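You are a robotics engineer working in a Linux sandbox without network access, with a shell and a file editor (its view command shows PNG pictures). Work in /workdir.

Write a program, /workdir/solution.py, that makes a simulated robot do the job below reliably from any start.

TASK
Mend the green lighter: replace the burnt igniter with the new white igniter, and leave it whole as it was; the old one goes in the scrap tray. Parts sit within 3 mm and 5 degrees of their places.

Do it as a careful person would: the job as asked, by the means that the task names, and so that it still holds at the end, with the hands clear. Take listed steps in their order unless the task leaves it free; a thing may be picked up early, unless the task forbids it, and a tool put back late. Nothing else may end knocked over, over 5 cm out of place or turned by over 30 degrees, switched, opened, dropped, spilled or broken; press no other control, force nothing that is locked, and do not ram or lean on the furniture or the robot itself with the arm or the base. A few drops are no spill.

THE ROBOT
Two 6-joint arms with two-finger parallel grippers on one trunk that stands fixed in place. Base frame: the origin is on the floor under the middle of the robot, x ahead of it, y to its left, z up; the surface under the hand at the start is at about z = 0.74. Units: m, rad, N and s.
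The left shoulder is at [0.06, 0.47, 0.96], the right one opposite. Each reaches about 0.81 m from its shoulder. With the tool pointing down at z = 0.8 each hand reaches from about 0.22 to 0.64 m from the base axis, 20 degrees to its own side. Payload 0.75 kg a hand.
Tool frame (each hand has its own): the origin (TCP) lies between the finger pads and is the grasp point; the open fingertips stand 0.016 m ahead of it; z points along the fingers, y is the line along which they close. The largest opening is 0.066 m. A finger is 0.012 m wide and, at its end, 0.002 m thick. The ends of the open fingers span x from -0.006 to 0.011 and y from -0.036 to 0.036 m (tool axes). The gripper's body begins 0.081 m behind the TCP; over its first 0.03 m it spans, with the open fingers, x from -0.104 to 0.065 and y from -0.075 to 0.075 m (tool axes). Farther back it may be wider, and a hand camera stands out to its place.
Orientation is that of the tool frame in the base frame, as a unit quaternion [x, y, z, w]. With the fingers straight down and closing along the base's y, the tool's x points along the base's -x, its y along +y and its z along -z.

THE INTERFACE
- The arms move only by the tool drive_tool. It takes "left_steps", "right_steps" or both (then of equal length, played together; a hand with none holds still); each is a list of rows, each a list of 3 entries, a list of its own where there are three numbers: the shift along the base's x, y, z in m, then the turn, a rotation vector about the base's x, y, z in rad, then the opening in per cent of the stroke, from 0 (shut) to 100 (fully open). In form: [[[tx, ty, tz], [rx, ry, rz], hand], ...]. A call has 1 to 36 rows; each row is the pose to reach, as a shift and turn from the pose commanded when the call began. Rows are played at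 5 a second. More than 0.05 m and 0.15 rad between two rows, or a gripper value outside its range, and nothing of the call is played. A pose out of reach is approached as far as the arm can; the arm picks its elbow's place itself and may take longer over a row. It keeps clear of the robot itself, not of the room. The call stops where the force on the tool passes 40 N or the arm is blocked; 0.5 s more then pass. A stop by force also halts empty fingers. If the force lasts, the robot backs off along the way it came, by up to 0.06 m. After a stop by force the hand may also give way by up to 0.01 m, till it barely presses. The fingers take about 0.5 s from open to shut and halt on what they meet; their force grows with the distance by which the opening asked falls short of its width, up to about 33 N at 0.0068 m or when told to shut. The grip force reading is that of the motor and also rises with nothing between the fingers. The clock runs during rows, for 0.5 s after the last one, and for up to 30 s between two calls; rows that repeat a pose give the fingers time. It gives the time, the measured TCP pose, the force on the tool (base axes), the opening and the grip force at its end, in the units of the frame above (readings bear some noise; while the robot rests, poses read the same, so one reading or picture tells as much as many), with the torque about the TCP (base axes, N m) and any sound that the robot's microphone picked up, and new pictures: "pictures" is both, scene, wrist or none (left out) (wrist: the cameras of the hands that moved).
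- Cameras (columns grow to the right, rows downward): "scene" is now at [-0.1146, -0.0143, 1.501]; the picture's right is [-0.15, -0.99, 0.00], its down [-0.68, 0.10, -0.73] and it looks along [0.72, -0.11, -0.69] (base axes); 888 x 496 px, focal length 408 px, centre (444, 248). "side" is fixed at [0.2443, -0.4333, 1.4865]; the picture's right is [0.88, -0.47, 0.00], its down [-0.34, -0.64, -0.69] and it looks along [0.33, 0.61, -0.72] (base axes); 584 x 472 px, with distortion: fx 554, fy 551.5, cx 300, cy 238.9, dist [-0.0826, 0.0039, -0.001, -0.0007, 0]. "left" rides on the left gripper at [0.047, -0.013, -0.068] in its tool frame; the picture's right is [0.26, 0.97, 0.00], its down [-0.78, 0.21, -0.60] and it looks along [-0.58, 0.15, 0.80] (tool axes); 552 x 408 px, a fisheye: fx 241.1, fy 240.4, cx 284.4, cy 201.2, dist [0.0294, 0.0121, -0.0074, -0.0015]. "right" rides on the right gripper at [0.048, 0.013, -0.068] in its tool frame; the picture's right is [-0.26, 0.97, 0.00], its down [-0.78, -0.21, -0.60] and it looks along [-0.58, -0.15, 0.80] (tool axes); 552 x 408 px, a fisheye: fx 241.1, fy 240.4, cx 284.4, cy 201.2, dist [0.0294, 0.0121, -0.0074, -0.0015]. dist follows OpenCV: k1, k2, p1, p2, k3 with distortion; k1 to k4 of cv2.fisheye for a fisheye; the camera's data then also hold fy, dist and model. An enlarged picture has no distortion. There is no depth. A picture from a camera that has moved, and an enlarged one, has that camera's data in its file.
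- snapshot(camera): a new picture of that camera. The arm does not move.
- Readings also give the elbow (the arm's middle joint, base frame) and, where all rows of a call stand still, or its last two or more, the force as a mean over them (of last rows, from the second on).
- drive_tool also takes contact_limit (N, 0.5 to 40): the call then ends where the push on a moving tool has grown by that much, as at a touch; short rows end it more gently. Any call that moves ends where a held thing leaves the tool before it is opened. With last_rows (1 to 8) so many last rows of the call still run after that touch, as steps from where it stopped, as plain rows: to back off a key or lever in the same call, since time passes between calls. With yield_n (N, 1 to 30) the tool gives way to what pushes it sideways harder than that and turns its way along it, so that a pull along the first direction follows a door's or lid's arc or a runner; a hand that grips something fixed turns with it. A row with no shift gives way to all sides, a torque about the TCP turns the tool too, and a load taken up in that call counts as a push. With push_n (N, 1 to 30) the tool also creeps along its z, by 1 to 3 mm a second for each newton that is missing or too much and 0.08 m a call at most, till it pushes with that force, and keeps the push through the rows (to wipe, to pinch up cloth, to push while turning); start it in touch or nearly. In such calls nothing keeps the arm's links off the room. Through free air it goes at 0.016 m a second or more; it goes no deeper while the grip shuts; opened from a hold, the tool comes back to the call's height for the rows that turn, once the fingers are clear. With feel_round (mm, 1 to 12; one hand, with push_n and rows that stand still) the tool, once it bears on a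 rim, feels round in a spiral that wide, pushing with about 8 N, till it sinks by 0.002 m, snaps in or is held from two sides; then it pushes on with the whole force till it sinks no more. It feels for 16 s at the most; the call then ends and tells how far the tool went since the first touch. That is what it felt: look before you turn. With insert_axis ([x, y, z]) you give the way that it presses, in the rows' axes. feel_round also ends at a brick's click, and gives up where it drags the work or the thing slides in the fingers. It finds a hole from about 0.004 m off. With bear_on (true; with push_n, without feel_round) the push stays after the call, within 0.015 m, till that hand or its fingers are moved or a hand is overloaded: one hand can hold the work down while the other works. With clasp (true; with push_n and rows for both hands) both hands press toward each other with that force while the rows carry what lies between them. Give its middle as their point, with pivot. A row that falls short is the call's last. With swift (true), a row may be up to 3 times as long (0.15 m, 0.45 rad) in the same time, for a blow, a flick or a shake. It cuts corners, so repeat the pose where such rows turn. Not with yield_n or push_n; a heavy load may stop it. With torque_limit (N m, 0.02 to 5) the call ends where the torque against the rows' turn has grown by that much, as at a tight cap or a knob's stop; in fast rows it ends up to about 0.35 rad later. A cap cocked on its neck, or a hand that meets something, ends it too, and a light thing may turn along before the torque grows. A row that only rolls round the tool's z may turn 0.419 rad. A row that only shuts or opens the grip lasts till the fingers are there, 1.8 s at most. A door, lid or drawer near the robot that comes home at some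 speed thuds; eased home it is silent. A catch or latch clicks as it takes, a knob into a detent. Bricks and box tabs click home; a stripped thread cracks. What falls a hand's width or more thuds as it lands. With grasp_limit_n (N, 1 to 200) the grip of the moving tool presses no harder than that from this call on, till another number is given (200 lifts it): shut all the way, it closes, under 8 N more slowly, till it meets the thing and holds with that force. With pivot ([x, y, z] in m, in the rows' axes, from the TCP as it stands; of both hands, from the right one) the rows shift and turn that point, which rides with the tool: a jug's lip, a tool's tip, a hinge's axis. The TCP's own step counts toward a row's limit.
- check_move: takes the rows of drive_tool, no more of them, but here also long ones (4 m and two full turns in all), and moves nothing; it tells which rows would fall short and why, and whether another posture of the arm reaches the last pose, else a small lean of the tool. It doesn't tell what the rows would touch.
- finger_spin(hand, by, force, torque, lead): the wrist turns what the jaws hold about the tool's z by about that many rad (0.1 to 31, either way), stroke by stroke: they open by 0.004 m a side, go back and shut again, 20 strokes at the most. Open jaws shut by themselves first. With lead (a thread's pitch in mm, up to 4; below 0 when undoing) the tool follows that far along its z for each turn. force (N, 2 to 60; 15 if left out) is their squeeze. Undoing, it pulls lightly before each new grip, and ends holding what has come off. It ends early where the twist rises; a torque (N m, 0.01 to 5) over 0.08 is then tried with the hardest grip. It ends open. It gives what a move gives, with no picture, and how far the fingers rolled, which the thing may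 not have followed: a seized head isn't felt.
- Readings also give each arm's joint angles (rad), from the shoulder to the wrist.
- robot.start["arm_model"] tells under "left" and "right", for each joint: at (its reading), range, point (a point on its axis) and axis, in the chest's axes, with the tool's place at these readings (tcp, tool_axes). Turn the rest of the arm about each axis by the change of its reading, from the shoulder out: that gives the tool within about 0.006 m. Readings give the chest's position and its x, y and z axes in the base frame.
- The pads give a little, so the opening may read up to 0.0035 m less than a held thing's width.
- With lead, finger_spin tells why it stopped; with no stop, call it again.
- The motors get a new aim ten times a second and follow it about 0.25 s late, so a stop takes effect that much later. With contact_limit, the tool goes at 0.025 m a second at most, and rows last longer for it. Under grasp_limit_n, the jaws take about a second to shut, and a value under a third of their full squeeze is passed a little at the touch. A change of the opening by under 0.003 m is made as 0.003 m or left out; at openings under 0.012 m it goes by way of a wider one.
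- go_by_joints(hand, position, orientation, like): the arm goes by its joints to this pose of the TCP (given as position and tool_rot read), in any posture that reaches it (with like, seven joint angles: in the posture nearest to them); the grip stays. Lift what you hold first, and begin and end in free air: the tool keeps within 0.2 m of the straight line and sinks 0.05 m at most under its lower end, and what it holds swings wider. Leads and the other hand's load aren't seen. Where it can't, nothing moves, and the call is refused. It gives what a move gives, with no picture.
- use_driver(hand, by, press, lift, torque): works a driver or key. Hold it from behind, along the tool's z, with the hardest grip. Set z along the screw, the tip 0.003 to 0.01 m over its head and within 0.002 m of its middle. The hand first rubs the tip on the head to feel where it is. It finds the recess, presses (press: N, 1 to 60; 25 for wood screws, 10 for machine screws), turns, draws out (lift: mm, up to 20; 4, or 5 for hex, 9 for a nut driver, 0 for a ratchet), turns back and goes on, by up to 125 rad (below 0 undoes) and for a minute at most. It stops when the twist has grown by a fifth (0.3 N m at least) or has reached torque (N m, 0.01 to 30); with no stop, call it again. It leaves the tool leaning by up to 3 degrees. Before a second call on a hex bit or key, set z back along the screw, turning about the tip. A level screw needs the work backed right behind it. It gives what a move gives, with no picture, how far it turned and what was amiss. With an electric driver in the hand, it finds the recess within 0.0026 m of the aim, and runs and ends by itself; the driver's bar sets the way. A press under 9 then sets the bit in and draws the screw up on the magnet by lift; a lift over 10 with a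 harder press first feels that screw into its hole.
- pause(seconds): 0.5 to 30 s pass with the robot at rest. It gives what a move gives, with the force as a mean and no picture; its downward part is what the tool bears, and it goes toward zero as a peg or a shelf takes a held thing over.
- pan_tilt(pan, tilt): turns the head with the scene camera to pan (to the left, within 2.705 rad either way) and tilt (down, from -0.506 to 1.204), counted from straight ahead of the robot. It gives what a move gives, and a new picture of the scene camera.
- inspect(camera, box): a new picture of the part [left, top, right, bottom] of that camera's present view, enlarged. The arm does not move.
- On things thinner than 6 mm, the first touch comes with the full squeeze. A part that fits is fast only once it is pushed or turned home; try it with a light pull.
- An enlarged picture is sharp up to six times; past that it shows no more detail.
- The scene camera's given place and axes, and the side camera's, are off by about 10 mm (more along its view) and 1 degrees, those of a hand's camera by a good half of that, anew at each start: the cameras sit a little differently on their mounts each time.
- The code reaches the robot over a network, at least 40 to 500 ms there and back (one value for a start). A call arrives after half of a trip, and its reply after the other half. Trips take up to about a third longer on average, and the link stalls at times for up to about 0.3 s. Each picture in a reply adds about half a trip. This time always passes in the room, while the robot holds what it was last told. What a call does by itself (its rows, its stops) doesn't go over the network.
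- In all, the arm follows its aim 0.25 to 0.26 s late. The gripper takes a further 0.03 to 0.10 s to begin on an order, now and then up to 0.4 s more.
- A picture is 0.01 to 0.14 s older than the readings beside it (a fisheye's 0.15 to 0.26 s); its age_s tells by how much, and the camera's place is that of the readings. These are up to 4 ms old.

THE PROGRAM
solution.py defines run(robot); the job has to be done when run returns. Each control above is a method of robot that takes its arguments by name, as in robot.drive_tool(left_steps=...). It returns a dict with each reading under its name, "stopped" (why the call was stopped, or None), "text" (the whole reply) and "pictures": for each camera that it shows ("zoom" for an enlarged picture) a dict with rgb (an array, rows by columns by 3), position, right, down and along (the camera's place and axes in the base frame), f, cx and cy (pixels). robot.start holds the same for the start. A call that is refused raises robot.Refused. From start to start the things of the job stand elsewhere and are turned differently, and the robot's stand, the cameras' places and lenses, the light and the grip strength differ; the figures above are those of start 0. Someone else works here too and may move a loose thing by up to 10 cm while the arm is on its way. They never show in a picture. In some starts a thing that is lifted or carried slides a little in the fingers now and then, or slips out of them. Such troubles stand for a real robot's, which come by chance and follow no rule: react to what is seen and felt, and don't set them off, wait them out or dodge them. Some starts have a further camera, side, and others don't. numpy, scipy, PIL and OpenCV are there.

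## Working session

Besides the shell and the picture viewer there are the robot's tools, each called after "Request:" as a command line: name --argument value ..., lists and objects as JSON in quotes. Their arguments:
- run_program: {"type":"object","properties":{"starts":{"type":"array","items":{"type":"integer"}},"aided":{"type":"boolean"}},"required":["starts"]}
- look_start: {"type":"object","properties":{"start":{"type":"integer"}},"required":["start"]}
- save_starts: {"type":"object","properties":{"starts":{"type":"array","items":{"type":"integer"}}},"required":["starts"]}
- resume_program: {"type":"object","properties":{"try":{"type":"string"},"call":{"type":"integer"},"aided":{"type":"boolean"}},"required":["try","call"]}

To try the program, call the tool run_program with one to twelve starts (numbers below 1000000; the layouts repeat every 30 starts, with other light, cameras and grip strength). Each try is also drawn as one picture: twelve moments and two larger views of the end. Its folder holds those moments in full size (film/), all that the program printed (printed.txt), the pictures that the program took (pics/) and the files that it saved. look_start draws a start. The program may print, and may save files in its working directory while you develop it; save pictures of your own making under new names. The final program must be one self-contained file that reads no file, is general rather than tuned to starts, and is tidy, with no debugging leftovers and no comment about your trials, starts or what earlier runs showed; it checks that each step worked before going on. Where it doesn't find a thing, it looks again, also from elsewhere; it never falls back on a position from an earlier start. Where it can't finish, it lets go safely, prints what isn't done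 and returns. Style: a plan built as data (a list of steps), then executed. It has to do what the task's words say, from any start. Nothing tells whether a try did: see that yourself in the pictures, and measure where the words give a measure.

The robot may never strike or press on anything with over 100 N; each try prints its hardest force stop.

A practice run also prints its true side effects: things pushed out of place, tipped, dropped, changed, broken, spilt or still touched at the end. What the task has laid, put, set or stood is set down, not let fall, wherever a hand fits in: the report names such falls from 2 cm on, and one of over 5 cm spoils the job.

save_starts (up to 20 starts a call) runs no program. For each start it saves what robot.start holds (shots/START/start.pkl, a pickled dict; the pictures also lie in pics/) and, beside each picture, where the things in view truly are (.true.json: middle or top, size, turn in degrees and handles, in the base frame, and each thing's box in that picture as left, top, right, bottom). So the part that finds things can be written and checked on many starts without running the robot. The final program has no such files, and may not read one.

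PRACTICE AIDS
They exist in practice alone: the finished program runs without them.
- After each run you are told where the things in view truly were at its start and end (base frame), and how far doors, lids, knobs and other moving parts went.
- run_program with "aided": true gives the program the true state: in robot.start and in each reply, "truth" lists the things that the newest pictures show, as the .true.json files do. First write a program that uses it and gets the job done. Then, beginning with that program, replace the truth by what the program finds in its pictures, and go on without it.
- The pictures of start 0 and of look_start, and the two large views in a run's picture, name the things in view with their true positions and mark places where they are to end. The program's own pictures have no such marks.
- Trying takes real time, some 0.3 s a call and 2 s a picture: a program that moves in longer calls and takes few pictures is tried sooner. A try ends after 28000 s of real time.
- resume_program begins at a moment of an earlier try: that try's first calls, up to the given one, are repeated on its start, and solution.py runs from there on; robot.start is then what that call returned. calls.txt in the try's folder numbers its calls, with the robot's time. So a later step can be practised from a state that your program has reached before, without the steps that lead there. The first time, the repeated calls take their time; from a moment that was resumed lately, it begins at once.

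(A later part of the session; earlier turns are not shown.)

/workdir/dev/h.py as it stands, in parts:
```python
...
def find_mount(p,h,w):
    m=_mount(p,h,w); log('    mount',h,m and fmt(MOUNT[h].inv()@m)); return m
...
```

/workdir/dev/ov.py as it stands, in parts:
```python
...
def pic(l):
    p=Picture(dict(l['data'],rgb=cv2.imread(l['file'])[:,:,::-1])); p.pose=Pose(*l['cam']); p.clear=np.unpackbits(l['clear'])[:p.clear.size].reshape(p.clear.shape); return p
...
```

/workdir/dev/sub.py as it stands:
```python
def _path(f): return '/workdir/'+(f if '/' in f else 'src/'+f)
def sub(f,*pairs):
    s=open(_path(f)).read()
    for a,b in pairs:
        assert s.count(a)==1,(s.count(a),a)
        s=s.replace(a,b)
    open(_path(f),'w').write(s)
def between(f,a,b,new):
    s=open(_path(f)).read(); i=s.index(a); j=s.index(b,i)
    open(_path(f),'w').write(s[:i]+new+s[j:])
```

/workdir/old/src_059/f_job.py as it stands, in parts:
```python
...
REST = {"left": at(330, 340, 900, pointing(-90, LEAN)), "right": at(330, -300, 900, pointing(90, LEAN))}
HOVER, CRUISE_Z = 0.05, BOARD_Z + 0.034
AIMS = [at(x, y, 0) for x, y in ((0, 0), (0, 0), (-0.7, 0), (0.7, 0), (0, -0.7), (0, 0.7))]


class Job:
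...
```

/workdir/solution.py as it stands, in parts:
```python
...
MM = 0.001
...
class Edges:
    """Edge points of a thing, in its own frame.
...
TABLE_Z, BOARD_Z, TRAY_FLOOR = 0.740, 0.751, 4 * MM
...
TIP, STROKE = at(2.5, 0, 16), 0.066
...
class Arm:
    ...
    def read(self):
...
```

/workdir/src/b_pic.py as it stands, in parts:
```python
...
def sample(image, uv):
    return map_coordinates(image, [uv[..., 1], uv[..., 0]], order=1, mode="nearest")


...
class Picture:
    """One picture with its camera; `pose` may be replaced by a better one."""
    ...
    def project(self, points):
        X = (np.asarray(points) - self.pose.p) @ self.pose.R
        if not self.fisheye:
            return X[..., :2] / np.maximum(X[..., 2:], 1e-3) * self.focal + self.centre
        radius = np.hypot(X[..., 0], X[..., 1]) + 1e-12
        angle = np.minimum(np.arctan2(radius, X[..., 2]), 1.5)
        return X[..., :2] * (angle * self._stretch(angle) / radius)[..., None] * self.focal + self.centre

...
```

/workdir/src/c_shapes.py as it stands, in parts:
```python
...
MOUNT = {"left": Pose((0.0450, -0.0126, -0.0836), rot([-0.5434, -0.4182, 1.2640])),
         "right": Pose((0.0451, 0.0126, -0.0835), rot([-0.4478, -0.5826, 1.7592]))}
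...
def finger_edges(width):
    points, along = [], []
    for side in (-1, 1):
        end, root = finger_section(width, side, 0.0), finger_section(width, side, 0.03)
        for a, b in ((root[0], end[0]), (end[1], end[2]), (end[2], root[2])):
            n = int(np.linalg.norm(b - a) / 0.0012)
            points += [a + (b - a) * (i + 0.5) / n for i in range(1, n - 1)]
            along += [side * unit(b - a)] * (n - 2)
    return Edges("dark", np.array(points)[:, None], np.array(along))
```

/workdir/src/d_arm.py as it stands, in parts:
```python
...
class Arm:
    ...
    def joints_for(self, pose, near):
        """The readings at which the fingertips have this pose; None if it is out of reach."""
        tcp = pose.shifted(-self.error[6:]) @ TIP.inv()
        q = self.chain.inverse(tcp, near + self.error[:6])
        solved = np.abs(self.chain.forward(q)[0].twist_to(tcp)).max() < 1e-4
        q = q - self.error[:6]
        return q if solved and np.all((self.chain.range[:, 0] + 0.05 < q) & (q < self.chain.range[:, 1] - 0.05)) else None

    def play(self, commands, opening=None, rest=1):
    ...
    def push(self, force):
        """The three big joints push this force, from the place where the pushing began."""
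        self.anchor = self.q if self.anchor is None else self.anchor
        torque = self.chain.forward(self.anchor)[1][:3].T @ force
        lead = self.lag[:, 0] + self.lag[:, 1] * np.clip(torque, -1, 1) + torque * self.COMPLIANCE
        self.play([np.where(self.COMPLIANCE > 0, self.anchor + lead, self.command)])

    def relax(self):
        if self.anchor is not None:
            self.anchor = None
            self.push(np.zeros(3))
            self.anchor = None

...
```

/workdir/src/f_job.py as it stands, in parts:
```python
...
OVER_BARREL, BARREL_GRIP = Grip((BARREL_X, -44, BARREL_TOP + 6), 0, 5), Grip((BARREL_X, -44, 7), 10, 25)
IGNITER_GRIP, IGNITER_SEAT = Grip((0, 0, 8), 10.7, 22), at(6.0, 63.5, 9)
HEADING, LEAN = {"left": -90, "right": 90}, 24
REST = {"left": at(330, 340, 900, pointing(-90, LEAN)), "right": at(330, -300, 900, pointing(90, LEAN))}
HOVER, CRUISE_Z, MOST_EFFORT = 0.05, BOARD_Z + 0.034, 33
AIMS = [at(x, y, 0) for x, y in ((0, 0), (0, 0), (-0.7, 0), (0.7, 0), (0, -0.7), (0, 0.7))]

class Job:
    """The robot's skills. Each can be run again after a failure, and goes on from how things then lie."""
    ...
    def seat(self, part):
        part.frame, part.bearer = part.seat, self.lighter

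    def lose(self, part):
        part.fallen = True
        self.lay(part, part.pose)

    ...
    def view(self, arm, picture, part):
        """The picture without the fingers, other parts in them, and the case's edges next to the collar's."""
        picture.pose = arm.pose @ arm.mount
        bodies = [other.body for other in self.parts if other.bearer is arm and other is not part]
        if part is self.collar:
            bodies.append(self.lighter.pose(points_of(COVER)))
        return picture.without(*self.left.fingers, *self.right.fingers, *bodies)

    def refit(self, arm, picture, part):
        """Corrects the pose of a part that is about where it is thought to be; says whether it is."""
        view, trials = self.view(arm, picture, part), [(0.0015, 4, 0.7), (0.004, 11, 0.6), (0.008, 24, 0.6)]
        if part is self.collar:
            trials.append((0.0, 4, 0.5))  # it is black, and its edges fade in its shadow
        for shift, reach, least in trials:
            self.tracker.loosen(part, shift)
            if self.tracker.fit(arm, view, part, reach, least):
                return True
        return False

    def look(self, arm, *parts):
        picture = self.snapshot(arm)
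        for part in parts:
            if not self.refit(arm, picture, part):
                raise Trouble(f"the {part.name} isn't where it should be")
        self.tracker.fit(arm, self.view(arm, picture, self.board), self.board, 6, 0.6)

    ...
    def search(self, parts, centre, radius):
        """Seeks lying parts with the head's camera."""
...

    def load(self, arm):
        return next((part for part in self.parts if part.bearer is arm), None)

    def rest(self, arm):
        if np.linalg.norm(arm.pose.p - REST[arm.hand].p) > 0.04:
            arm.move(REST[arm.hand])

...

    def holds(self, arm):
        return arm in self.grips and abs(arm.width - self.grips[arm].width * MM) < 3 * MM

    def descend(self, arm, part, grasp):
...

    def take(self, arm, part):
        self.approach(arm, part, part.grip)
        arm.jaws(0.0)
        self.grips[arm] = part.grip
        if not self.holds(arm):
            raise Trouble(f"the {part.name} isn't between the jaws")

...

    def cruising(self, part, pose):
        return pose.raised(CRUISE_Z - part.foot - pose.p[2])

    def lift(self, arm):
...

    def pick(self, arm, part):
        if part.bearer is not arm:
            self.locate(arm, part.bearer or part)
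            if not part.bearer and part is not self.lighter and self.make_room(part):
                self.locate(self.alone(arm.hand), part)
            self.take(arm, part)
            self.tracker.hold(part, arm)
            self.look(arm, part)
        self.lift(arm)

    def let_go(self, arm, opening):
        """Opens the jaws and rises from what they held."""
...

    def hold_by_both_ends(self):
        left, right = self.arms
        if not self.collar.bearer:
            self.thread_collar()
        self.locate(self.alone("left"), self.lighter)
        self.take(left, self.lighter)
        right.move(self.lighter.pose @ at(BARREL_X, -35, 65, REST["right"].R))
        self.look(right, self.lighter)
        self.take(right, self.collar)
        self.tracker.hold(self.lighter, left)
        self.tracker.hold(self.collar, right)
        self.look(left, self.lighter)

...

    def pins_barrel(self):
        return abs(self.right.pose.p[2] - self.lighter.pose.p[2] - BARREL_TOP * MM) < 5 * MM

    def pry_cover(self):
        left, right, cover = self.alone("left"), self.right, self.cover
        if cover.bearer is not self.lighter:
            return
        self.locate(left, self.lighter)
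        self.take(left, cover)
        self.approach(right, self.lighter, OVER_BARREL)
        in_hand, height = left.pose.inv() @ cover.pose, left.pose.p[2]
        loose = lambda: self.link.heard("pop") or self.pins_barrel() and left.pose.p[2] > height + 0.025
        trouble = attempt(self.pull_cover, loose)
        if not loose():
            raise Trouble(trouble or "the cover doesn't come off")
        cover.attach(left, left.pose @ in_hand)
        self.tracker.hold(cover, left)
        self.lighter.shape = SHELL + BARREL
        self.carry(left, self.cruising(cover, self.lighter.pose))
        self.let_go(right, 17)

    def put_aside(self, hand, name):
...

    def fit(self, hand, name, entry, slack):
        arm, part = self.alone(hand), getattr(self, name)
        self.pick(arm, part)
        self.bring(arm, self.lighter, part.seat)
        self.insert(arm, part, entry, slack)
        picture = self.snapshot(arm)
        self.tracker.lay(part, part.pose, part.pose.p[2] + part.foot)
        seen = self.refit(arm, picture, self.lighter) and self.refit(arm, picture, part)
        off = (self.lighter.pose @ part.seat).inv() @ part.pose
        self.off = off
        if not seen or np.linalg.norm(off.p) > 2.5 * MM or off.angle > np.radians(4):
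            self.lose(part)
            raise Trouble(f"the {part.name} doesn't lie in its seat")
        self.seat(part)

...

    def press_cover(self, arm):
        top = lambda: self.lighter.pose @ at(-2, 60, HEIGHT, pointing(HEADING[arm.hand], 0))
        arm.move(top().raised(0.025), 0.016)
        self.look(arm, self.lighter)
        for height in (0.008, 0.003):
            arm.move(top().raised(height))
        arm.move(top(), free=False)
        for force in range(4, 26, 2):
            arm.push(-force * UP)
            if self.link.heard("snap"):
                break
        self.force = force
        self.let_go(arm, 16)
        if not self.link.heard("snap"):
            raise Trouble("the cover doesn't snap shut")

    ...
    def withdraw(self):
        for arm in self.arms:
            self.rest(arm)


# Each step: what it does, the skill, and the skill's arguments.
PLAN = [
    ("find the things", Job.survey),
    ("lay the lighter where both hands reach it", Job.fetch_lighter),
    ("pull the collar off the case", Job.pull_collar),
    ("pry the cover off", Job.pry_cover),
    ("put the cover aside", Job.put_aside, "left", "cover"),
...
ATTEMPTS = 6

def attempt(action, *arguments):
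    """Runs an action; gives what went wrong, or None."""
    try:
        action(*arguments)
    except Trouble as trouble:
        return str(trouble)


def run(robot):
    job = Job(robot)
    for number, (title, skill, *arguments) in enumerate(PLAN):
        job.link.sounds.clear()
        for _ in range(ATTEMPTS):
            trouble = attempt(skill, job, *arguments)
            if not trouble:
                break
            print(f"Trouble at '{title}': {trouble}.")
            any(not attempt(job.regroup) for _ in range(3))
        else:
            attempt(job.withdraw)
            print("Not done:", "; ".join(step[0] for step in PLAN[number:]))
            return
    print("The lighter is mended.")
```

Request:
run_program --starts '[77,78,79,90,91,92]' --aided true

```text
start 77: the program ran to its end; ended at 549 s after 397 calls; force stops 0; side effects: none; picture: runs/083_start77/film.png
truly, at the start (base frame, m): white igniter middle [0.485, 0.284, 0.757], turned -90.0 degrees; red trigger middle [0.575, 0.171, 0.764], turned -90.0 degrees; green case cover middle [0.572, 0.202, 0.771], turned -90.0 degrees; nose collar middle [0.565, 0.116, 0.764], turned 88.0 degrees; scrap tray top [0.485, -0.135, 0.755], turned -90.0 degrees; scrap tray middle [0.485, -0.135, 0.762], turned -90.0 degrees; gas lighter board middle [0.555, 0.12, 0.745], turned -90.0 degrees; green lighter middle [0.572, 0.146, 0.76], turned -90.0 degrees
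truly, at the end (base frame, m): white igniter middle [0.578, 0.209, 0.766], turned -90.0 degrees; red trigger middle [0.575, 0.171, 0.764], turned -88.0 degrees; green case cover middle [0.572, 0.202, 0.771], turned -90.0 degrees; nose collar middle [0.566, 0.115, 0.764], turned -180.0 degrees; burnt igniter middle [0.485, -0.135, 0.761], turned -90.0 degrees; scrap tray top [0.485, -0.135, 0.755], turned -90.0 degrees; scrap tray middle [0.485, -0.135, 0.762], turned -90.0 degrees; green lighter middle [0.573, 0.146, 0.76], turned -90.0 degrees; gas lighter board middle [0.555, 0.12, 0.745], turned -90.0 degrees
MENDED
0@0 1@12 2@39 f14 3@90 f6 4@125 5@137 6@165 7@195 8@228 9@263 f10 10@308 f18 11@369 12@396 cpu 18

start 78: the program ran to its end; ended at 465 s after 421 calls; force stops 0; side effects: none; picture: runs/083_start78/film.png
truly, at the start (base frame, m): white igniter middle [0.485, 0.284, 0.757], turned -90.0 degrees; red trigger middle [0.575, 0.171, 0.764], turned -90.0 degrees; green case cover middle [0.572, 0.202, 0.771], turned -90.0 degrees; nose collar middle [0.565, 0.116, 0.764], turned 88.0 degrees; scrap tray top [0.485, -0.135, 0.755], turned -90.0 degrees; scrap tray middle [0.485, -0.135, 0.762], turned -90.0 degrees; green lighter middle [0.572, 0.146, 0.76], turned -90.0 degrees; gas lighter board middle [0.555, 0.12, 0.745], turned -90.0 degrees
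truly, at the end (base frame, m): white igniter middle [0.579, 0.21, 0.766], turned -90.0 degrees; red trigger middle [0.576, 0.171, 0.764], turned -90.0 degrees; green case cover middle [0.573, 0.202, 0.771], turned -90.0 degrees; nose collar middle [0.566, 0.115, 0.764], turned 179.0 degrees; burnt igniter middle [0.484, -0.134, 0.761], turned -90.0 degrees; scrap tray top [0.485, -0.135, 0.755], turned -90.0 degrees; scrap tray middle [0.485, -0.135, 0.762], turned -90.0 degrees; green lighter middle [0.573, 0.146, 0.76], turned -90.0 degrees; gas lighter board middle [0.555, 0.12, 0.745], turned -90.0 degrees
TROUBLE 7 call 201 the new igniter isn't where it should be
MENDED
0@0 1@12 2@38 f14 3@89 f10 4@128 5@140 6@167 7@196 8@241 9@271 f10 10@327 f18 11@392 12@420 cpu 18

start 79: the program ran to its end; ended at 471 s after 426 calls; force stops 0; side effects: none; picture: runs/083_start79/film.png
truly, at the start (base frame, m): white igniter middle [0.485, 0.285, 0.757], turned -90.0 degrees; red trigger middle [0.574, 0.172, 0.764], turned -90.0 degrees; green case cover middle [0.572, 0.202, 0.771], turned -90.0 degrees; nose collar middle [0.565, 0.116, 0.764], turned 88.0 degrees; scrap tray top [0.485, -0.135, 0.755], turned -90.0 degrees; green lighter middle [0.572, 0.146, 0.76], turned -90.0 degrees; scrap tray middle [0.485, -0.135, 0.762], turned -90.0 degrees; gas lighter board middle [0.555, 0.12, 0.745], turned -90.0 degrees
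truly, at the end (base frame, m): white igniter middle [0.578, 0.209, 0.766], turned -90.0 degrees; red trigger middle [0.575, 0.17, 0.764], turned -90.0 degrees; green case cover middle [0.572, 0.201, 0.771], turned -90.0 degrees; nose collar middle [0.566, 0.114, 0.764], turned 180.0 degrees; burnt igniter middle [0.486, -0.135, 0.761], turned -90.0 degrees; scrap tray top [0.485, -0.135, 0.755], turned -90.0 degrees; scrap tray middle [0.485, -0.135, 0.762], turned -90.0 degrees; green lighter middle [0.573, 0.145, 0.76], turned -90.0 degrees; gas lighter board middle [0.555, 0.12, 0.745], turned -90.0 degrees
TROUBLE 4 call 124 a move was stopped: stopped in row 5 (left hand): the held thing left the tool; the commanded pose is now the measured one
MENDED
0@0 1@12 2@38 f18 3@89 f8 4@122 5@153 6@180 7@210 8@253 9@296 f8 10@338 f16 11@397 12@425 cpu 17

start 90: the program ran to its end; ended at 470 s after 400 calls; force stops 0; side effects: none; picture: runs/083_start90/film.png
truly, at the start (base frame, m): white igniter middle [0.485, 0.284, 0.757], turned -90.0 degrees; red trigger middle [0.575, 0.171, 0.764], turned -90.0 degrees; green case cover middle [0.572, 0.202, 0.771], turned -90.0 degrees; nose collar middle [0.565, 0.116, 0.764], turned 88.0 degrees; scrap tray top [0.485, -0.135, 0.755], turned -90.0 degrees; scrap tray middle [0.485, -0.135, 0.762], turned -90.0 degrees; gas lighter board middle [0.555, 0.12, 0.745], turned -90.0 degrees; green lighter middle [0.572, 0.146, 0.76], turned -90.0 degrees
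truly, at the end (base frame, m): white igniter middle [0.579, 0.21, 0.766], turned -90.0 degrees; red trigger middle [0.575, 0.172, 0.764], turned -89.0 degrees; green case cover middle [0.573, 0.202, 0.771], turned -90.0 degrees; nose collar middle [0.566, 0.116, 0.764], turned 179.0 degrees; burnt igniter middle [0.483, -0.134, 0.761], turned -89.0 degrees; scrap tray top [0.485, -0.135, 0.755], turned -90.0 degrees; scrap tray middle [0.485, -0.135, 0.762], turned -90.0 degrees; green lighter middle [0.573, 0.146, 0.76], turned -90.0 degrees; gas lighter board middle [0.555, 0.12, 0.745], turned -90.0 degrees
MENDED
0@0 1@12 2@38 f14 3@85 f10 4@120 5@132 6@167 7@196 8@231 9@266 f10 10@309 f20 11@372 12@399 cpu 18

start 91: the program ran to its end; ended at 416 s after 380 calls; force stops 0; side effects: none; picture: runs/083_start91/film.png
truly, at the start (base frame, m): white igniter middle [0.485, 0.284, 0.757], turned -90.0 degrees; red trigger middle [0.575, 0.171, 0.764], turned -90.0 degrees; green case cover middle [0.572, 0.202, 0.771], turned -90.0 degrees; nose collar middle [0.565, 0.116, 0.764], turned 88.0 degrees; scrap tray top [0.485, -0.135, 0.755], turned -90.0 degrees; scrap tray middle [0.485, -0.135, 0.762], turned -90.0 degrees; gas lighter board middle [0.555, 0.12, 0.745], turned -90.0 degrees; green lighter middle [0.572, 0.146, 0.76], turned -90.0 degrees
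truly, at the end (base frame, m): white igniter middle [0.579, 0.208, 0.766], turned -91.0 degrees; red trigger middle [0.575, 0.17, 0.764], turned -91.0 degrees; green case cover middle [0.573, 0.2, 0.771], turned -91.0 degrees; nose collar middle [0.564, 0.114, 0.764], turned 178.0 degrees; burnt igniter middle [0.485, -0.132, 0.761], turned -89.0 degrees; scrap tray top [0.485, -0.135, 0.755], turned -90.0 degrees; scrap tray middle [0.485, -0.135, 0.762], turned -90.0 degrees; green lighter middle [0.571, 0.144, 0.76], turned -91.0 degrees; gas lighter board middle [0.555, 0.12, 0.745], turned -90.0 degrees
MENDED
0@0 1@12 2@39 f18 3@90 f6 4@121 5@133 6@160 7@193 8@226 9@257 f8 10@299 f10 11@352 12@379 cpu 17

start 92: the program ran to its end; ended at 444 s after 404 calls; force stops 0; side effects: none; picture: runs/083_start92/film.png
truly, at the start (base frame, m): white igniter middle [0.485, 0.284, 0.757], turned -90.0 degrees; red trigger middle [0.575, 0.171, 0.764], turned -90.0 degrees; green case cover middle [0.572, 0.202, 0.771], turned -90.0 degrees; nose collar middle [0.565, 0.116, 0.764], turned 88.0 degrees; scrap tray top [0.485, -0.135, 0.755], turned -90.0 degrees; scrap tray middle [0.485, -0.135, 0.762], turned -90.0 degrees; green lighter middle [0.572, 0.146, 0.76], turned -90.0 degrees; gas lighter board middle [0.555, 0.12, 0.745], turned -90.0 degrees
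truly, at the end (base frame, m): white igniter middle [0.579, 0.21, 0.766], turned -90.0 degrees; red trigger middle [0.575, 0.172, 0.764], turned -89.0 degrees; green case cover middle [0.573, 0.202, 0.771], turned -90.0 degrees; nose collar middle [0.566, 0.115, 0.764], turned 180.0 degrees; burnt igniter middle [0.487, -0.132, 0.761], turned -90.0 degrees; scrap tray top [0.485, -0.135, 0.755], turned -90.0 degrees; scrap tray middle [0.485, -0.135, 0.762], turned -90.0 degrees; green lighter middle [0.573, 0.146, 0.76], turned -90.0 degrees; gas lighter board middle [0.555, 0.12, 0.745], turned -90.0 degrees
MENDED
0@0 1@12 2@50 f16 3@99 f6 4@138 5@150 6@177 7@208 8@243 9@278 f10 10@321 f12 11@376 12@403 cpu 16
```

```bash
cd /workdir && cat > /tmp/e.py <<'E'
exec(open('dev/sub.py').read())
sub('f_job.py',
('''        view, trials = self.view(arm, picture, part), [(0.0015, 4, 0.7), (0.004, 11, 0.6), (0.008, 24, 0.6)]
        if part is self.collar:
            trials.append((0.0, 4, 0.5))  # it is black, and its edges fade in its shadow
        for shift, reach, least in trials:
''','''        view, passes = self.view(arm, picture, part), [(0.0015, 4, 0.7), (0.004, 11, 0.6), (0.008, 24, 0.6)]
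        if part is self.collar:
            passes.append((0.0, 4, 0.5))  # it is black, and its edges fade in its shadow
        for shift, reach, least in passes:
'''),
('''    def lose(self, part):
''','''    def lose(self, part):
        """The part has left its bearer, and lies somewhere near where it last was."""
'''),
('''    def look(self, arm, *parts):
''','''    def look(self, arm, *parts):
        """Checks and corrects the poses of these parts in a new picture; the board serves as a landmark."""
'''),
('''    def load(self, arm):
''','''    def load(self, arm):
        """The part in this hand, or None."""
'''),
('''    def holds(self, arm):
''','''    def holds(self, arm):
        """Whether the jaws stand as wide as the thing that they took."""
'''),
('''    def take(self, arm, part):
''','''    def take(self, arm, part):
        """Shuts the jaws on a part."""
'''),
('''    def cruising(self, part, pose):
''','''    def cruising(self, part, pose):
        """The pose at the height for carrying: over all else, yet low enough for a slip to do no harm."""
'''),
('''    def pick(self, arm, part):
''','''    def pick(self, arm, part):
        """Finds a part, takes it and lifts it."""
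'''),
('''    def hold_by_both_ends(self):
''','''    def hold_by_both_ends(self):
        """The left hand takes the case and the right the collar, as they lie."""
'''),
('''    def pins_barrel(self):
''','''    def pins_barrel(self):
        """Whether the right fingertips are on top of the barrel."""
'''),
('''    def fit(self, hand, name, entry, slack):
''','''    def fit(self, hand, name, entry, slack):
        """Puts a part into the open case, and checks that it lies there once the hand is off it."""
'''),
('''    def press_cover(self, arm):
''','''    def press_cover(self, arm):
        """Presses on the cover with the fingertips, ever harder, till it snaps shut."""
'''),
('''        for arm in self.arms:
            self.rest(arm)


# Each step''','''        for arm in self.arms:
            if arm in self.grips:
                self.let_go(arm, STROKE / MM)
            self.rest(arm)


# Each step'''),
('''HOVER, CRUISE_Z, MOST_EFFORT = 0.05, BOARD_Z + 0.034, 33
AIMS = [''','''HOVER, CRUISE_Z = 0.05, BOARD_Z + 0.034
# The force reading, in N, at which a push grows no further; and the aims tried in turn for a seat.
MOST_EFFORT = 33
AIMS = ['''),
('''HEADING, LEAN = {''','''# How the hands are turned and lean while they work, in degrees; where they wait; and how high they go, in m.
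HEADING, LEAN = {'''),
('''        self.let_go(right, 17)
''','''        self.let_go(right, OVER_BARREL.opening + 12)
'''),
)
s=open('src/f_job.py').read()
i=s.index('def attempt(action')
s=s[:i]+'''def attempt(action, *arguments):
    """Runs an action; gives what went wrong, or None."""
    try:
        action(*arguments)
    except (Trouble, np.linalg.LinAlgError) as trouble:
        return str(trouble)
    return None


def perform(job, title, skill, *arguments):
    """Runs one step of the plan, over again after each failure; says whether it worked."""
    job.link.sounds.clear()
    for _ in range(ATTEMPTS):
        trouble = attempt(skill, job, *arguments)
        if not trouble:
            return True
        print(f"Trouble at '{title}': {trouble}.")
        for _ in range(3):
            if not attempt(job.regroup):
                break
    return False


def run(robot):
    job = Job(robot)
    for number, step in enumerate(PLAN):
        if not perform(job, *step):
            attempt(job.withdraw)
            print("Not done:", "; ".join(title for title, *_ in PLAN[number:]))
            return
    print("The lighter is mended.")
'''
open('src/f_job.py','w').write(s)
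E
python3 /tmp/e.py
cat > dev/final.sh <<'E'
#!/bin/bash
cd /workdir; cat src/[a-f]_*.py | grep -v -E '^\s+self\.(quality|score|off|miss|force) = ' > solution.py; python3 -m py_compile solution.py
E
bash dev/final.sh; cat src/[a-f]_*.py | diff - solution.py; python3 - <<'E'
import ast,re,collections
s=open('/workdir/solution.py').read(); t=ast.parse(s)
loads=collections.Counter(); stores=set(); astores=set(); aloads=set(); defs=set()
for n in ast.walk(t):
    if isinstance(n,ast.Name): (loads.update([n.id]) if isinstance(n.ctx,ast.Load) else stores.add(n.id))
    if isinstance(n,ast.Attribute): (aloads if isinstance(n.ctx,ast.Load) else astores).add(n.attr)
    if isinstance(n,(ast.FunctionDef,ast.ClassDef)): defs.add(n.name)
    if isinstance(n,(ast.Import,ast.ImportFrom)): stores|={(a.asname or a.name) for a in n.names}
print('unused names',[x for x in stores|defs if not loads[x] and x not in aloads and not x.startswith('__')])
print('unused attrs',astores-aloads)
for f in ast.walk(t):
    if isinstance(f,ast.FunctionDef):
        l={n.id for n in ast.walk(f) if isinstance(n,ast.Name) and isinstance(n.ctx,ast.Load)}
        st={n.id for n in ast.walk(f) if isinstance(n,ast.Name) and isinstance(n.ctx,ast.Store)}|{a.arg for a in f.args.args}
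        if st-l-{'_','self'}: print(f.name,st-l-{'_','self'})
print([ (i+1,len(l)) for i,l in enumerate(s.split('\n')) if len(l)>120], len(s.split('\n')))
E
```

```text
655d654
<         self.quality = good / max(1, plain.sum()), good, change @ information @ change
764d762
<         self.score = score
977d974
<         self.force = force
1105d1101
<             self.force = force
1173d1168
<             self.miss = miss(seat()), seat().inv() @ part.pose
1190d1184
<         self.off = off
1221d1214
<         self.force = force
unused names ['_', 'run']
unused attrs set()
[(419, 122)] 1297
```

```bash
cd /workdir && cat > /tmp/e.py <<'E'
exec(open('dev/sub.py').read())
sub('d_arm.py',
('''        q = q - self.error[:6]
        return q if solved and np.all((self.chain.range[:, 0] + 0.05 < q) & (q < self.chain.range[:, 1] - 0.05)) else None
''','''        q, (lowest, highest) = q - self.error[:6], self.chain.range.T
        return q if solved and np.all((lowest + 0.05 < q) & (q < highest - 0.05)) else None
'''),
('''    def relax(self):
''','''    def relax(self):
        """Ends a push."""
'''))
sub('c_shapes.py',
('''    return Edges("dark", np.array(points)[:, None], np.array(along))
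''','''    return Edges("dark", np.array(points)[:, None], np.array(along))

'''))
E
python3 /tmp/e.py; bash dev/final.sh; python3 - <<'E'
s=open('/workdir/solution.py').read()
import re
print([ (i+1,len(l)) for i,l in enumerate(s.split('\n')) if len(l)>120], re.findall(r'\n{4,}',s))
for m in re.finditer(r'(\n*)# -{60,} [^\n]*',s): print(len(m[1]),m[0].strip()[-30:])
E
grep -n 'open(\|truth\|print(' solution.py; sed -n 660,700p solution.py; tail -62 solution.py
```

```text
[] ['\n\n\n\n']
3 --------------------- geometry
3 --------------------- pictures
3 ----------- the things' shapes
4 --------------------- the arms
2 ------------- where things are
3 ---------------------- the job
0 ----------------------- seeing
0 --------------------- handling
0 -------------------- the steps
1284:        print(f"Trouble at '{title}': {trouble}.")
1296:            print("Not done:", "; ".join(title for title, *_ in PLAN[number:]))
1298:    print("The lighter is mended.")
        for arm, error in zip(self.arms, errors):
            arm.error = error
        for other, frame in zip(self.parts, frames):
            other.frame = frame
        return False


# ---------------------------------------------------------------- the job

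# Where the fingertips take a thing, in its frame; how thick it is there; how far the jaws open for it. In mm.
Grip = namedtuple("Grip", "point width opening")
OVER_BARREL, BARREL_GRIP = Grip((BARREL_X, -44, BARREL_TOP + 6), 0, 5), Grip((BARREL_X, -44, 7), 10, 25)
IGNITER_GRIP, IGNITER_SEAT = Grip((0, 0, 8), 10.7, 22), at(6.0, 63.5, 9)
# How the hands are turned and lean while they work, in degrees; where they wait; and how high they go, in m.
HEADING, LEAN = {"left": -90, "right": 90}, 24
REST = {"left": at(330, 340, 900, pointing(-90, LEAN)), "right": at(330, -300, 900, pointing(90, LEAN))}
HOVER, CRUISE_Z = 0.05, BOARD_Z + 0.034
# The force reading, in N, at which a push grows no further; and the aims tried in turn for a seat.
MOST_EFFORT = 33
AIMS = [at(x, y, 0) for x, y in ((0, 0), (0, 0), (-0.7, 0), (0.7, 0), (0, -0.7), (0, 0.7))]


class Job:
    """The robot's skills. Each can be run again after a failure, and goes on from how things then lie."""

    def __init__(self, robot):
        self.link = Link(robot)
        self.left, self.right = self.arms = self.link.arms
        self.board = Part("board", BOARD)
        self.tray = Part("scrap tray", TRAY)
        self.lighter = Part("lighter", COVER, Grip((-0.6, 52, 7), 48.5, 66))
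        self.collar = Part("collar", COLLAR, Grip((0, 0, 8), 23.5, 41), 0, at(BARREL_X, COLLAR_ON, 0))
        self.cover = Part("cover", COVER, Grip((1.8, 22, 18.5), 50, 66), SEAM, Pose())
        self.trigger = Part("trigger", TRIGGER, Grip((2.45, 31, 16.5), 29.8, 41), 6, Pose())
        self.burnt = Part("burnt igniter", BURNT, IGNITER_GRIP, 0, IGNITER_SEAT)
        self.new = Part("new igniter", NEW, IGNITER_GRIP, 0, IGNITER_SEAT, NEW_FROM_AFAR)
        self.parts = [self.board, self.tray, self.lighter, self.collar, self.cover, self.trigger, self.burnt, self.new]
        self.tracker = Tracker(self.arms, self.parts)
        for part in (self.collar, self.cover, self.trigger, self.burnt):
            self.seat(part)
        self.bench, self.home, self.grips = None, None, {}
        self.look(arm, self.lighter)
        off = self.home.inv() @ self.lighter.pose
        if np.linalg.norm(off.p) > 0.01 or off.angle > np.radians(5):
            raise Trouble("the lighter isn't back in its place")

    def withdraw(self):
        for arm in self.arms:
            if arm in self.grips:
                self.let_go(arm, STROKE / MM)
            self.rest(arm)


# Each step: what it does, the skill, and the skill's arguments.
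PLAN = [
    ("find the things", Job.survey),
    ("lay the lighter where both hands reach it", Job.fetch_lighter),
    ("pull the collar off the case", Job.pull_collar),
    ("pry the cover off", Job.pry_cover),
    ("put the cover aside", Job.put_aside, "left", "cover"),
    ("take the trigger out", Job.put_aside, "right", "trigger"),
    ("put the burnt igniter in the scrap tray", Job.scrap, "right", "burnt"),
    ("fit the new igniter", Job.fit, "left", "new", 4, 2.3),
    ("fit the trigger", Job.fit, "right", "trigger", 6, 4.5),
    ("close the cover", Job.close_cover),
    ("push the collar home", Job.push_collar),
    ("put the lighter back", Job.return_lighter),
    ("take the hands clear", Job.withdraw),
]
ATTEMPTS = 6


def attempt(action, *arguments):
    """Runs an action; gives what went wrong, or None."""
    try:
        action(*arguments)
    except (Trouble, np.linalg.LinAlgError) as trouble:
        return str(trouble)
    return None


def perform(job, title, skill, *arguments):
    """Runs one step of the plan, over again after each failure; says whether it worked."""
    job.link.sounds.clear()
    for _ in range(ATTEMPTS):
        trouble = attempt(skill, job, *arguments)
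        if not trouble:
            return True
        print(f"Trouble at '{title}': {trouble}.")
        for _ in range(3):
            if not attempt(job.regroup):
                break
    return False


def run(robot):
    job = Job(robot)
    for number, step in enumerate(PLAN):
        if not perform(job, *step):
            attempt(job.withdraw)
            print("Not done:", "; ".join(title for title, *_ in PLAN[number:]))
            return
    print("The lighter is mended.")
```

```bash
cd /workdir && python3 - <<'E'
s=open('src/c_shapes.py').read().rstrip('\n')+'\n'; open('src/c_shapes.py','w').write(s)
s=open('src/e_est.py').read().lstrip('\n'); open('src/e_est.py','w').write('\n\n'+s)
import pickle,glob,numpy as np
for d in sorted(glob.glob('runs/07[67]_start*')+glob.glob('runs/08[23]_start*')):
    L=pickle.load(open(d+'/looks.pkl','rb')); l=[x for x in L if x['part']=='lighter']
    t0=np.array(L[0]['truth']['green lighter']['centre']); t1=np.array(l[-1]['truth']['green lighter']['centre'])
    log=open(d+'/log.txt').read(); import re
    first=int(re.search(r'fit\[(\d+)\] #\d+ L lighter\(held\)',log)[1]); h=[x for x in L[:first] if x['part']=='lighter'][-1]
    print(d[5:],'true',((t1-t0)*1e3).round()[:2],'est',((l[-1]['pose'][0]-h['pose'][0])*1e3).round(1)[:2])
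E
awk '/=== 11/,/=== 12/' runs/076_start64/log.txt | cut -c1-190 | tail -22
```

```text
076_start47 true [-1. -2.] est [-0.3 -0.4]
076_start48 true [1. 0.] est [ 1.2 -0.2]
076_start61 true [0. 1.] est [-0.5 -0.6]
076_start62 true [1. 0.] est [ 0.7 -0.7]
076_start63 true [1. 0.] est [1.2 0.3]
076_start64 true [-1. -6.] est [-1.3  0.7]
077_start65 true [0. 0.] est [ 0.4 -0.1]
077_start66 true [1. 1.] est [1.5 0.2]
077_start67 true [ 2. -3.] est [ 2.  -0.9]
077_start68 true [0. 1.] est [-0.9  0.8]
077_start69 true [ 0. -2.] est [-0.3 -1.3]
077_start70 true [ 1. -2.] est [ 1.3 -0.7]
082_start71 true [ 1. -1.] est [ 0.8 -0.9]
082_start72 true [ 0. -1.] est [ 0.4 -1.1]
082_start73 true [0. 0.] est [ 0.9 -0.6]
082_start74 true [ 2. -1.] est [ 1.5 -1.5]
082_start75 true [-1. -1.] est [-1.1 -0.2]
082_start76 true [0. 0.] est [0.4 1.4]
083_start77 true [1. 0.] est [-0.   0.2]
083_start78 true [1. 0.] est [ 1.5 -1.2]
083_start79 true [ 1. -1.] est [ 0.8 -1. ]
083_start90 true [1. 0.] est [ 1.4 -0.4]
083_start91 true [-1. -2.] est [-0.8 -2.4]
083_start92 true [1. 0.] est [ 0.8 -1.4]
    fit[217] #438 L board r6 ok 0.87 n33 chi0 d[-0.1 0.1 -0.1 -0.0 0.0 0.0] tipd[0.0 0.1 -0.0] 
  #439 t610 L n5 tip[366.4 2.8 747.5] F[-2 4 3] w49.1  e[9 19 -5 10 -10 -2]
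    fit[218] #440 L lighter(held) r4 ok 0.99 n154 chi1 d[-1.0 -1.0 0.0 -0.1 0.2 -0.5] tipd[0.0 0.0 0.0] [360.9 -48.2 740.0][-0.1 0.2 -6.5]
    fit[219] #440 L board r6 ok 0.83 n24 chi0 d[-0.1 0.0 -0.1 0.0 0.0 -0.0] tipd[0.1 -0.0 0.1] 
  #441 t612 L n2 tip[366.9 3.0 751.2] F[-1 0 -6] w49.1  e[9 -27 -3 20 -8 -9] miss [0.3 0.2 -0.4 0.2 -0.0 0.1] touch
  #442 t613 L n2 tip[366.6 2.3 759.0] F[7 -7 -7] w49.1  e[9 -28 10 14 -6 -3] miss [0.1 -0.4 -0.5 -0.0 0.0 0.1] touch
  #443 t615 L n3 tip[365.5 1.9 791.1] F[0 0 -6] w49.1  e[8 -30 -4 11 -8 -2] miss [-1.0 -0.8 -1.3 0.0 0.2 -0.0] 
  #444 t616 L n5 tip[431.3 67.4 787.9] F[-10 7 1] w49.1  e[5 12 -12 3 1 11] miss [-1.7 -0.5 -3.7 -0.2 0.1 -0.3] 
  #445 t618 L n5 tip[499.2 131.6 791.4] F[-12 6 0] w49.1  e[1 11 -10 -1 1 6] miss [-1.3 -2.2 -0.7 -0.1 0.2 0.1] 
  #446 t620 L n5 tip[567.7 197.2 792.2] F[-15 5 1] w49.1  e[-1 4 3 0 -10 -2] miss [-0.4 -2.4 -0.3 0.0 0.4 -0.1] 
    fit[220] #447 L lighter(held) r4 ok 0.94 n147 chi1 d[-0.1 0.1 -0.1 -0.1 -0.2 -0.1] tipd[0.0 0.0 0.0] [568.2 146.1 784.5][-0.1 0.2 0.3]
    fit[221] #447 L board r6 ok 0.67 n71 chi9 d[0.5 -5.0 -1.3 -0.4 0.2 -0.0] tipd[-0.6 4.6 1.8] 
  #448 t622 L n2 tip[570.2 198.1 774.8] F[-2 2 2] w49.1  e[3 6 4 2 -7 -5] miss [2.1 -1.4 2.0 -0.1 -0.5 0.2] 
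  #449 t623 L n2 tip[567.3 198.9 764.0] F[2 -2 2] w49.1  e[-3 6 17 4 -14 -7] miss [-0.8 -0.6 0.2 0.1 0.2 -0.1] 
  #450 t625 L n2 tip[567.4 199.3 759.0] F[2 -2 4] w49.1  e[-3 10 15 7 -15 -6] miss [-0.7 -0.1 1.8 0.1 -0.0 -0.2] touch
  #451 t627 L n5 tip[567.9 200.0 758.1] F[3 -2 3] w66.1  e[-1 8 13 1 -11 -5]
  #452 t628 L n3 tip[567.1 200.4 769.6] F[2 -3 -5] w66.1  e[0 -39 10 -2 -7 5] miss [-0.7 0.4 -0.5 -0.1 0.0 -0.3] touch
  #453 t630 L n2 tip[570.4 199.3 796.0] F[-2 2 -4] w66.1  e[4 -40 12 -2 -11 -2] miss [2.5 -0.7 3.0 -0.3 -0.3 -0.1] 
    fit[222] #454 L lighter r4 ok 0.99 n183 chi1 d[-0.4 1.1 -0.3 0.0 0.0 0.1] tipd[-0.0 -0.2 0.2] [567.5 149.1 750.9][0.0 -0.0 0.3]
    fit[223] #454 L board r6 NO 0.47 n56 chi0 d[0.0 -0.0 0.0 -0.0 0.0 0.0] tipd[0.0 0.0 0.0] 
   TRUTH white ign [577 204 766] y-90 t0 | red trigg [573 166 764] y-89 t0 | green cas [571 196 771] y-90 t0 | nose coll [564 109 764] y179 t90 | scrap tra [485 -135 762] y-90 t0 | green lig
=== 12 take the hands clear (call 454)
```

```bash
cd /workdir && python3 - <<'E'
import re,glob,numpy as np
rows=[]
for d in sorted(glob.glob('runs/07[0567]_start*')+glob.glob('runs/08[23]_start*')):
    step=None
    for l in open(d+'/log.txt'):
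        m=re.match(r'=== (\d+)',l)
        if m: step=int(m[1])
        m=re.search(r'fit\[(\d+)\] #(\d+) (\w) board r(\d+) (ok|NO) ([\d.]+) n(\d+) chi(\d+) d\[(.*?)\] tipd\[(.*?)\]',l)
        if m and step: rows.append((d[5:],step,m[1],m[3],int(m[4]),m[5],float(m[6]),int(m[7]),int(m[8]),np.array(m[9].split(),float)[:3]))
ok=[r for r in rows if r[5]=='ok']; q=np.array([r[6] for r in ok]); dd=np.array([np.linalg.norm(r[9]) for r in ok])
print(len(rows),len(ok))
for a,b in ((0.6,0.7),(0.7,0.8),(0.8,0.9),(0.9,1.01)):
    k=(q>=a)&(q<b); print(a,b,k.sum(),np.percentile(dd[k],[50,90,99,100]).round(1))
for r in ok:
    if np.linalg.norm(r[9])>3 and r[6]<0.9 or r[8]>8: print(*r)
E
python3 dev/ov.py 076_start64 2 1.6 221f 223f
```

```text
3456 3370
0.6 0.7 55 [0.2 1.  4.4 5.2]
0.7 0.8 76 [0.2 1.4 4.  4.2]
0.8 0.9 152 [0.6 2.5 6.3 7. ]
0.9 1.01 3087 [0.3 1.3 3.4 7.4]
070_start38 8 110 R 11 ok 0.86 30 2 [ 0.2 -2.4 -2.3]
070_start38 8 113 R 6 ok 1.0 35 10 [-0.8  2.4 -0.3]
070_start41 8 134 R 6 ok 1.0 37 9 [-0.9  2.4 -0.4]
070_start41 11 228 L 6 ok 0.84 102 17 [ 1.3 -6.9  0.4]
070_start44 10 157 R 11 ok 0.92 65 11 [-1.2 -6.6  0.1]
070_start44 10 159 R 11 ok 1.0 56 16 [2.  5.9 3.2]
070_start44 10 180 R 11 ok 0.93 74 11 [-2.2 -5.1 -1. ]
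075_start46 8 126 R 6 ok 1.0 42 10 [-0.6  2.2 -0.6]
075_start49 8 122 R 11 ok 0.79 30 4 [-0.  -2.9 -2.7]
075_start49 8 125 R 6 ok 0.98 40 14 [0.1 2.7 0.1]
075_start60 10 161 R 11 ok 0.77 47 4 [-0.9 -4.1 -0.3]
076_start47 7 122 L 11 ok 0.85 22 3 [-2.7  0.7 -1.8]
076_start47 8 135 R 11 ok 0.68 32 2 [-1.9 -1.6 -2.7]
076_start48 10 176 R 11 ok 1.0 57 9 [0.9 4.3 2. ]
076_start61 6 98 R 11 ok 0.83 43 4 [2.2 1.6 1.9]
076_start62 8 143 R 6 ok 0.98 40 9 [-0.5  2.3 -0.3]
076_start63 7 106 L 6 ok 1.0 42 11 [1.7 0.4 0.1]
076_start63 8 122 R 11 ok 0.88 29 4 [ 0.  -3.2 -3. ]
076_start63 8 125 R 6 ok 1.0 33 11 [-0.6  2.6 -0.2]
076_start64 11 221 L 6 ok 0.67 71 9 [ 0.5 -5.  -1.3]
077_start66 8 120 R 6 ok 1.0 38 9 [-0.3  2.3 -0.2]
077_start69 6 97 R 11 ok 1.0 88 10 [1.6 0.4 3.9]
077_start69 8 130 R 11 ok 0.88 28 1 [-2.  -1.3 -2.9]
082_start73 8 122 R 11 ok 0.89 34 3 [ 0.3 -2.6 -2.2]
082_start73 8 125 R 6 ok 1.0 33 9 [-0.7  2.2 -0.5]
082_start73 9 145 L 11 ok 0.83 96 12 [ 0.  -4.7 -3.5]
082_start73 10 166 R 11 ok 0.88 56 11 [-1.2 -6.6  0.2]
082_start73 10 168 R 11 ok 0.94 44 18 [0.8 6.8 2.9]
082_start73 10 170 L 11 ok 0.81 95 3 [-0.6  3.1  1.1]
082_start75 8 121 R 11 ok 0.88 30 3 [ 0.7 -3.  -2.5]
082_start75 8 124 R 6 ok 1.0 34 9 [-0.6  2.4 -0.3]
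082_start75 10 176 R 11 ok 1.0 53 14 [1.4 5.5 2.7]
083_start79 1 9 L 6 ok 1.0 82 9 [-1.4  0.   0. ]
083_start92 1 11 L 6 ok 0.77 24 10 [ 1.2 -0.1 -0. ]
```

View /tmp/m.png

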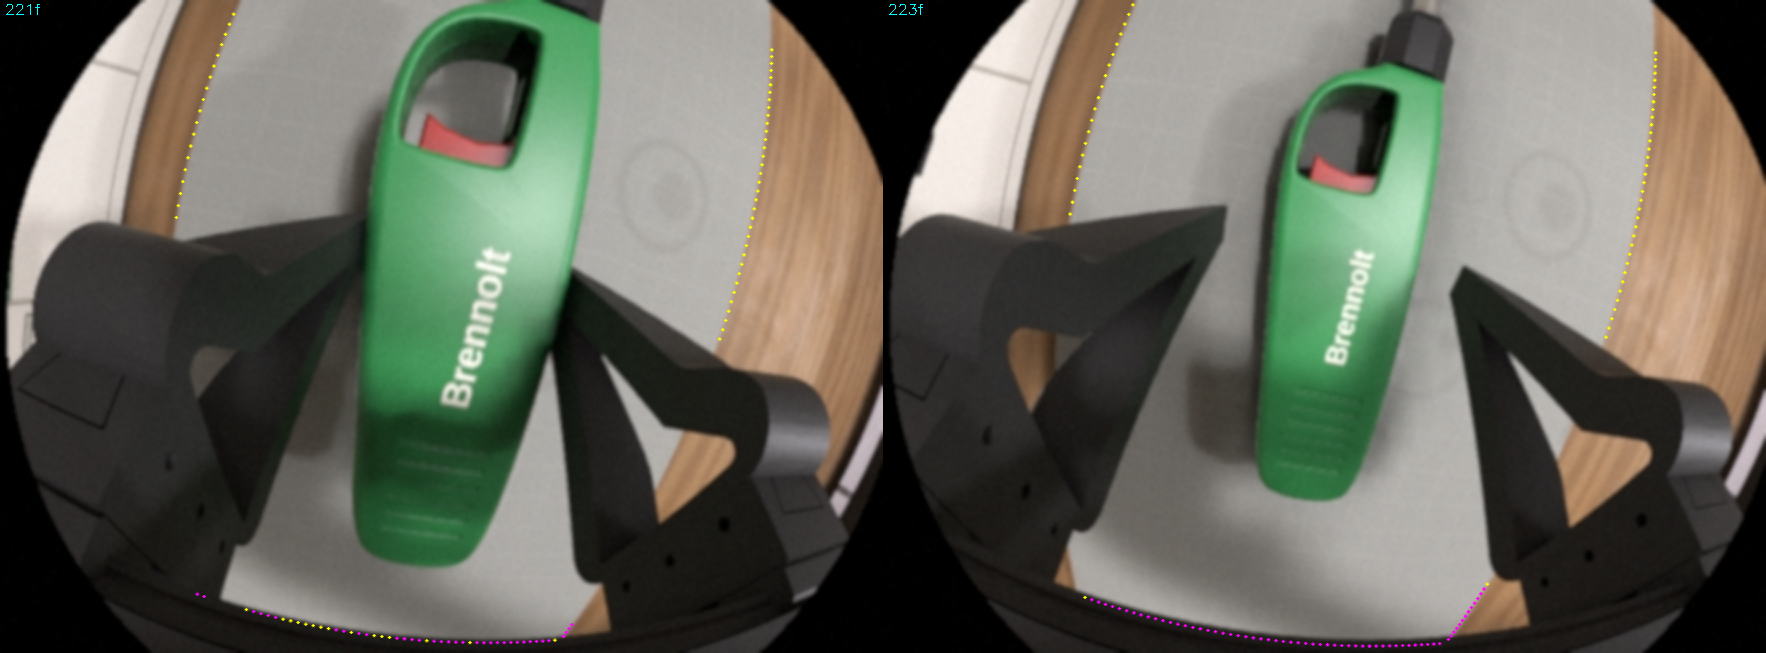

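```bash
cd /workdir && python3 dev/ov.py 082_start73 3 1.15 122f 125f 145f 166f 168f 170f; python3 - <<'E'
import sys; sys.argv=['x']
exec(open('/workdir/dev/ov.py').read())
for run in ('076_start64','082_start73','082_start75','083_start77','083_start90','083_start92','077_start66'):
  L=load(run)
  for hand in ('left','right'):
    l=[x for x in L if x['hand']==hand and 'file' in x and x['part']=='board'][1]
    job_mount=None
    p=pic(l)
    m=find_mount(Picture(dict(l['data'],rgb=cv2.imread(l['file'])[:,:,::-1])),hand,0.0659) or MOUNT[hand]; p.pose=m
    out=[]
    for y in (-0.02,0,0.02):
        z=np.arange(-0.04,-0.10,-0.0005); X=np.c_[np.full_like(z,-0.02),np.full_like(z,y),z]; uv=p.project(X); v=sample(p.rgb.sum(2),uv); k=np.argmin(v[2:]-v[:-2])+1
        out.append('%.1f(v%d)'%(z[k]*1e3,uv[k,1]))
    print(run,hand,out)
E
```

```text
076_start64 left ['-84.5(v385)', '-85.0(v399)', '-84.5(v396)']
076_start64 right ['-71.5(v385)', '-75.0(v399)', '-55.5(v315)']
082_start73 left ['-87.0(v399)', '-47.0(v290)', '-68.5(v352)']
082_start73 right ['-68.0(v394)', '-52.0(v328)', '-52.5(v314)']
082_start75 left ['-59.0(v320)', '-58.5(v331)', '-67.0(v363)']
082_start75 right ['-72.5(v389)', '-59.5(v336)', '-57.0(v312)']
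083_start77 left ['-60.5(v322)', '-54.0(v313)', '-66.0(v360)']
083_start77 right ['-84.5(v394)', '-84.5(v393)', '-84.5(v382)']
083_start90 left ['-56.5(v326)', '-56.5(v339)', '-63.0(v366)']
083_start90 right ['-69.5(v374)', '-53.0(v320)', '-55.5(v316)']
083_start92 left ['-69.0(v378)', '-58.5(v351)', '-67.5(v385)']
083_start92 right ['-66.0(v381)', '-46.5(v313)', '-50.5(v314)']
077_start66 left ['-58.0(v323)', '-48.0(v307)', '-72.0(v381)']
077_start66 right ['-70.0(v365)', '-42.0(v285)', '-58.0(v317)']
```

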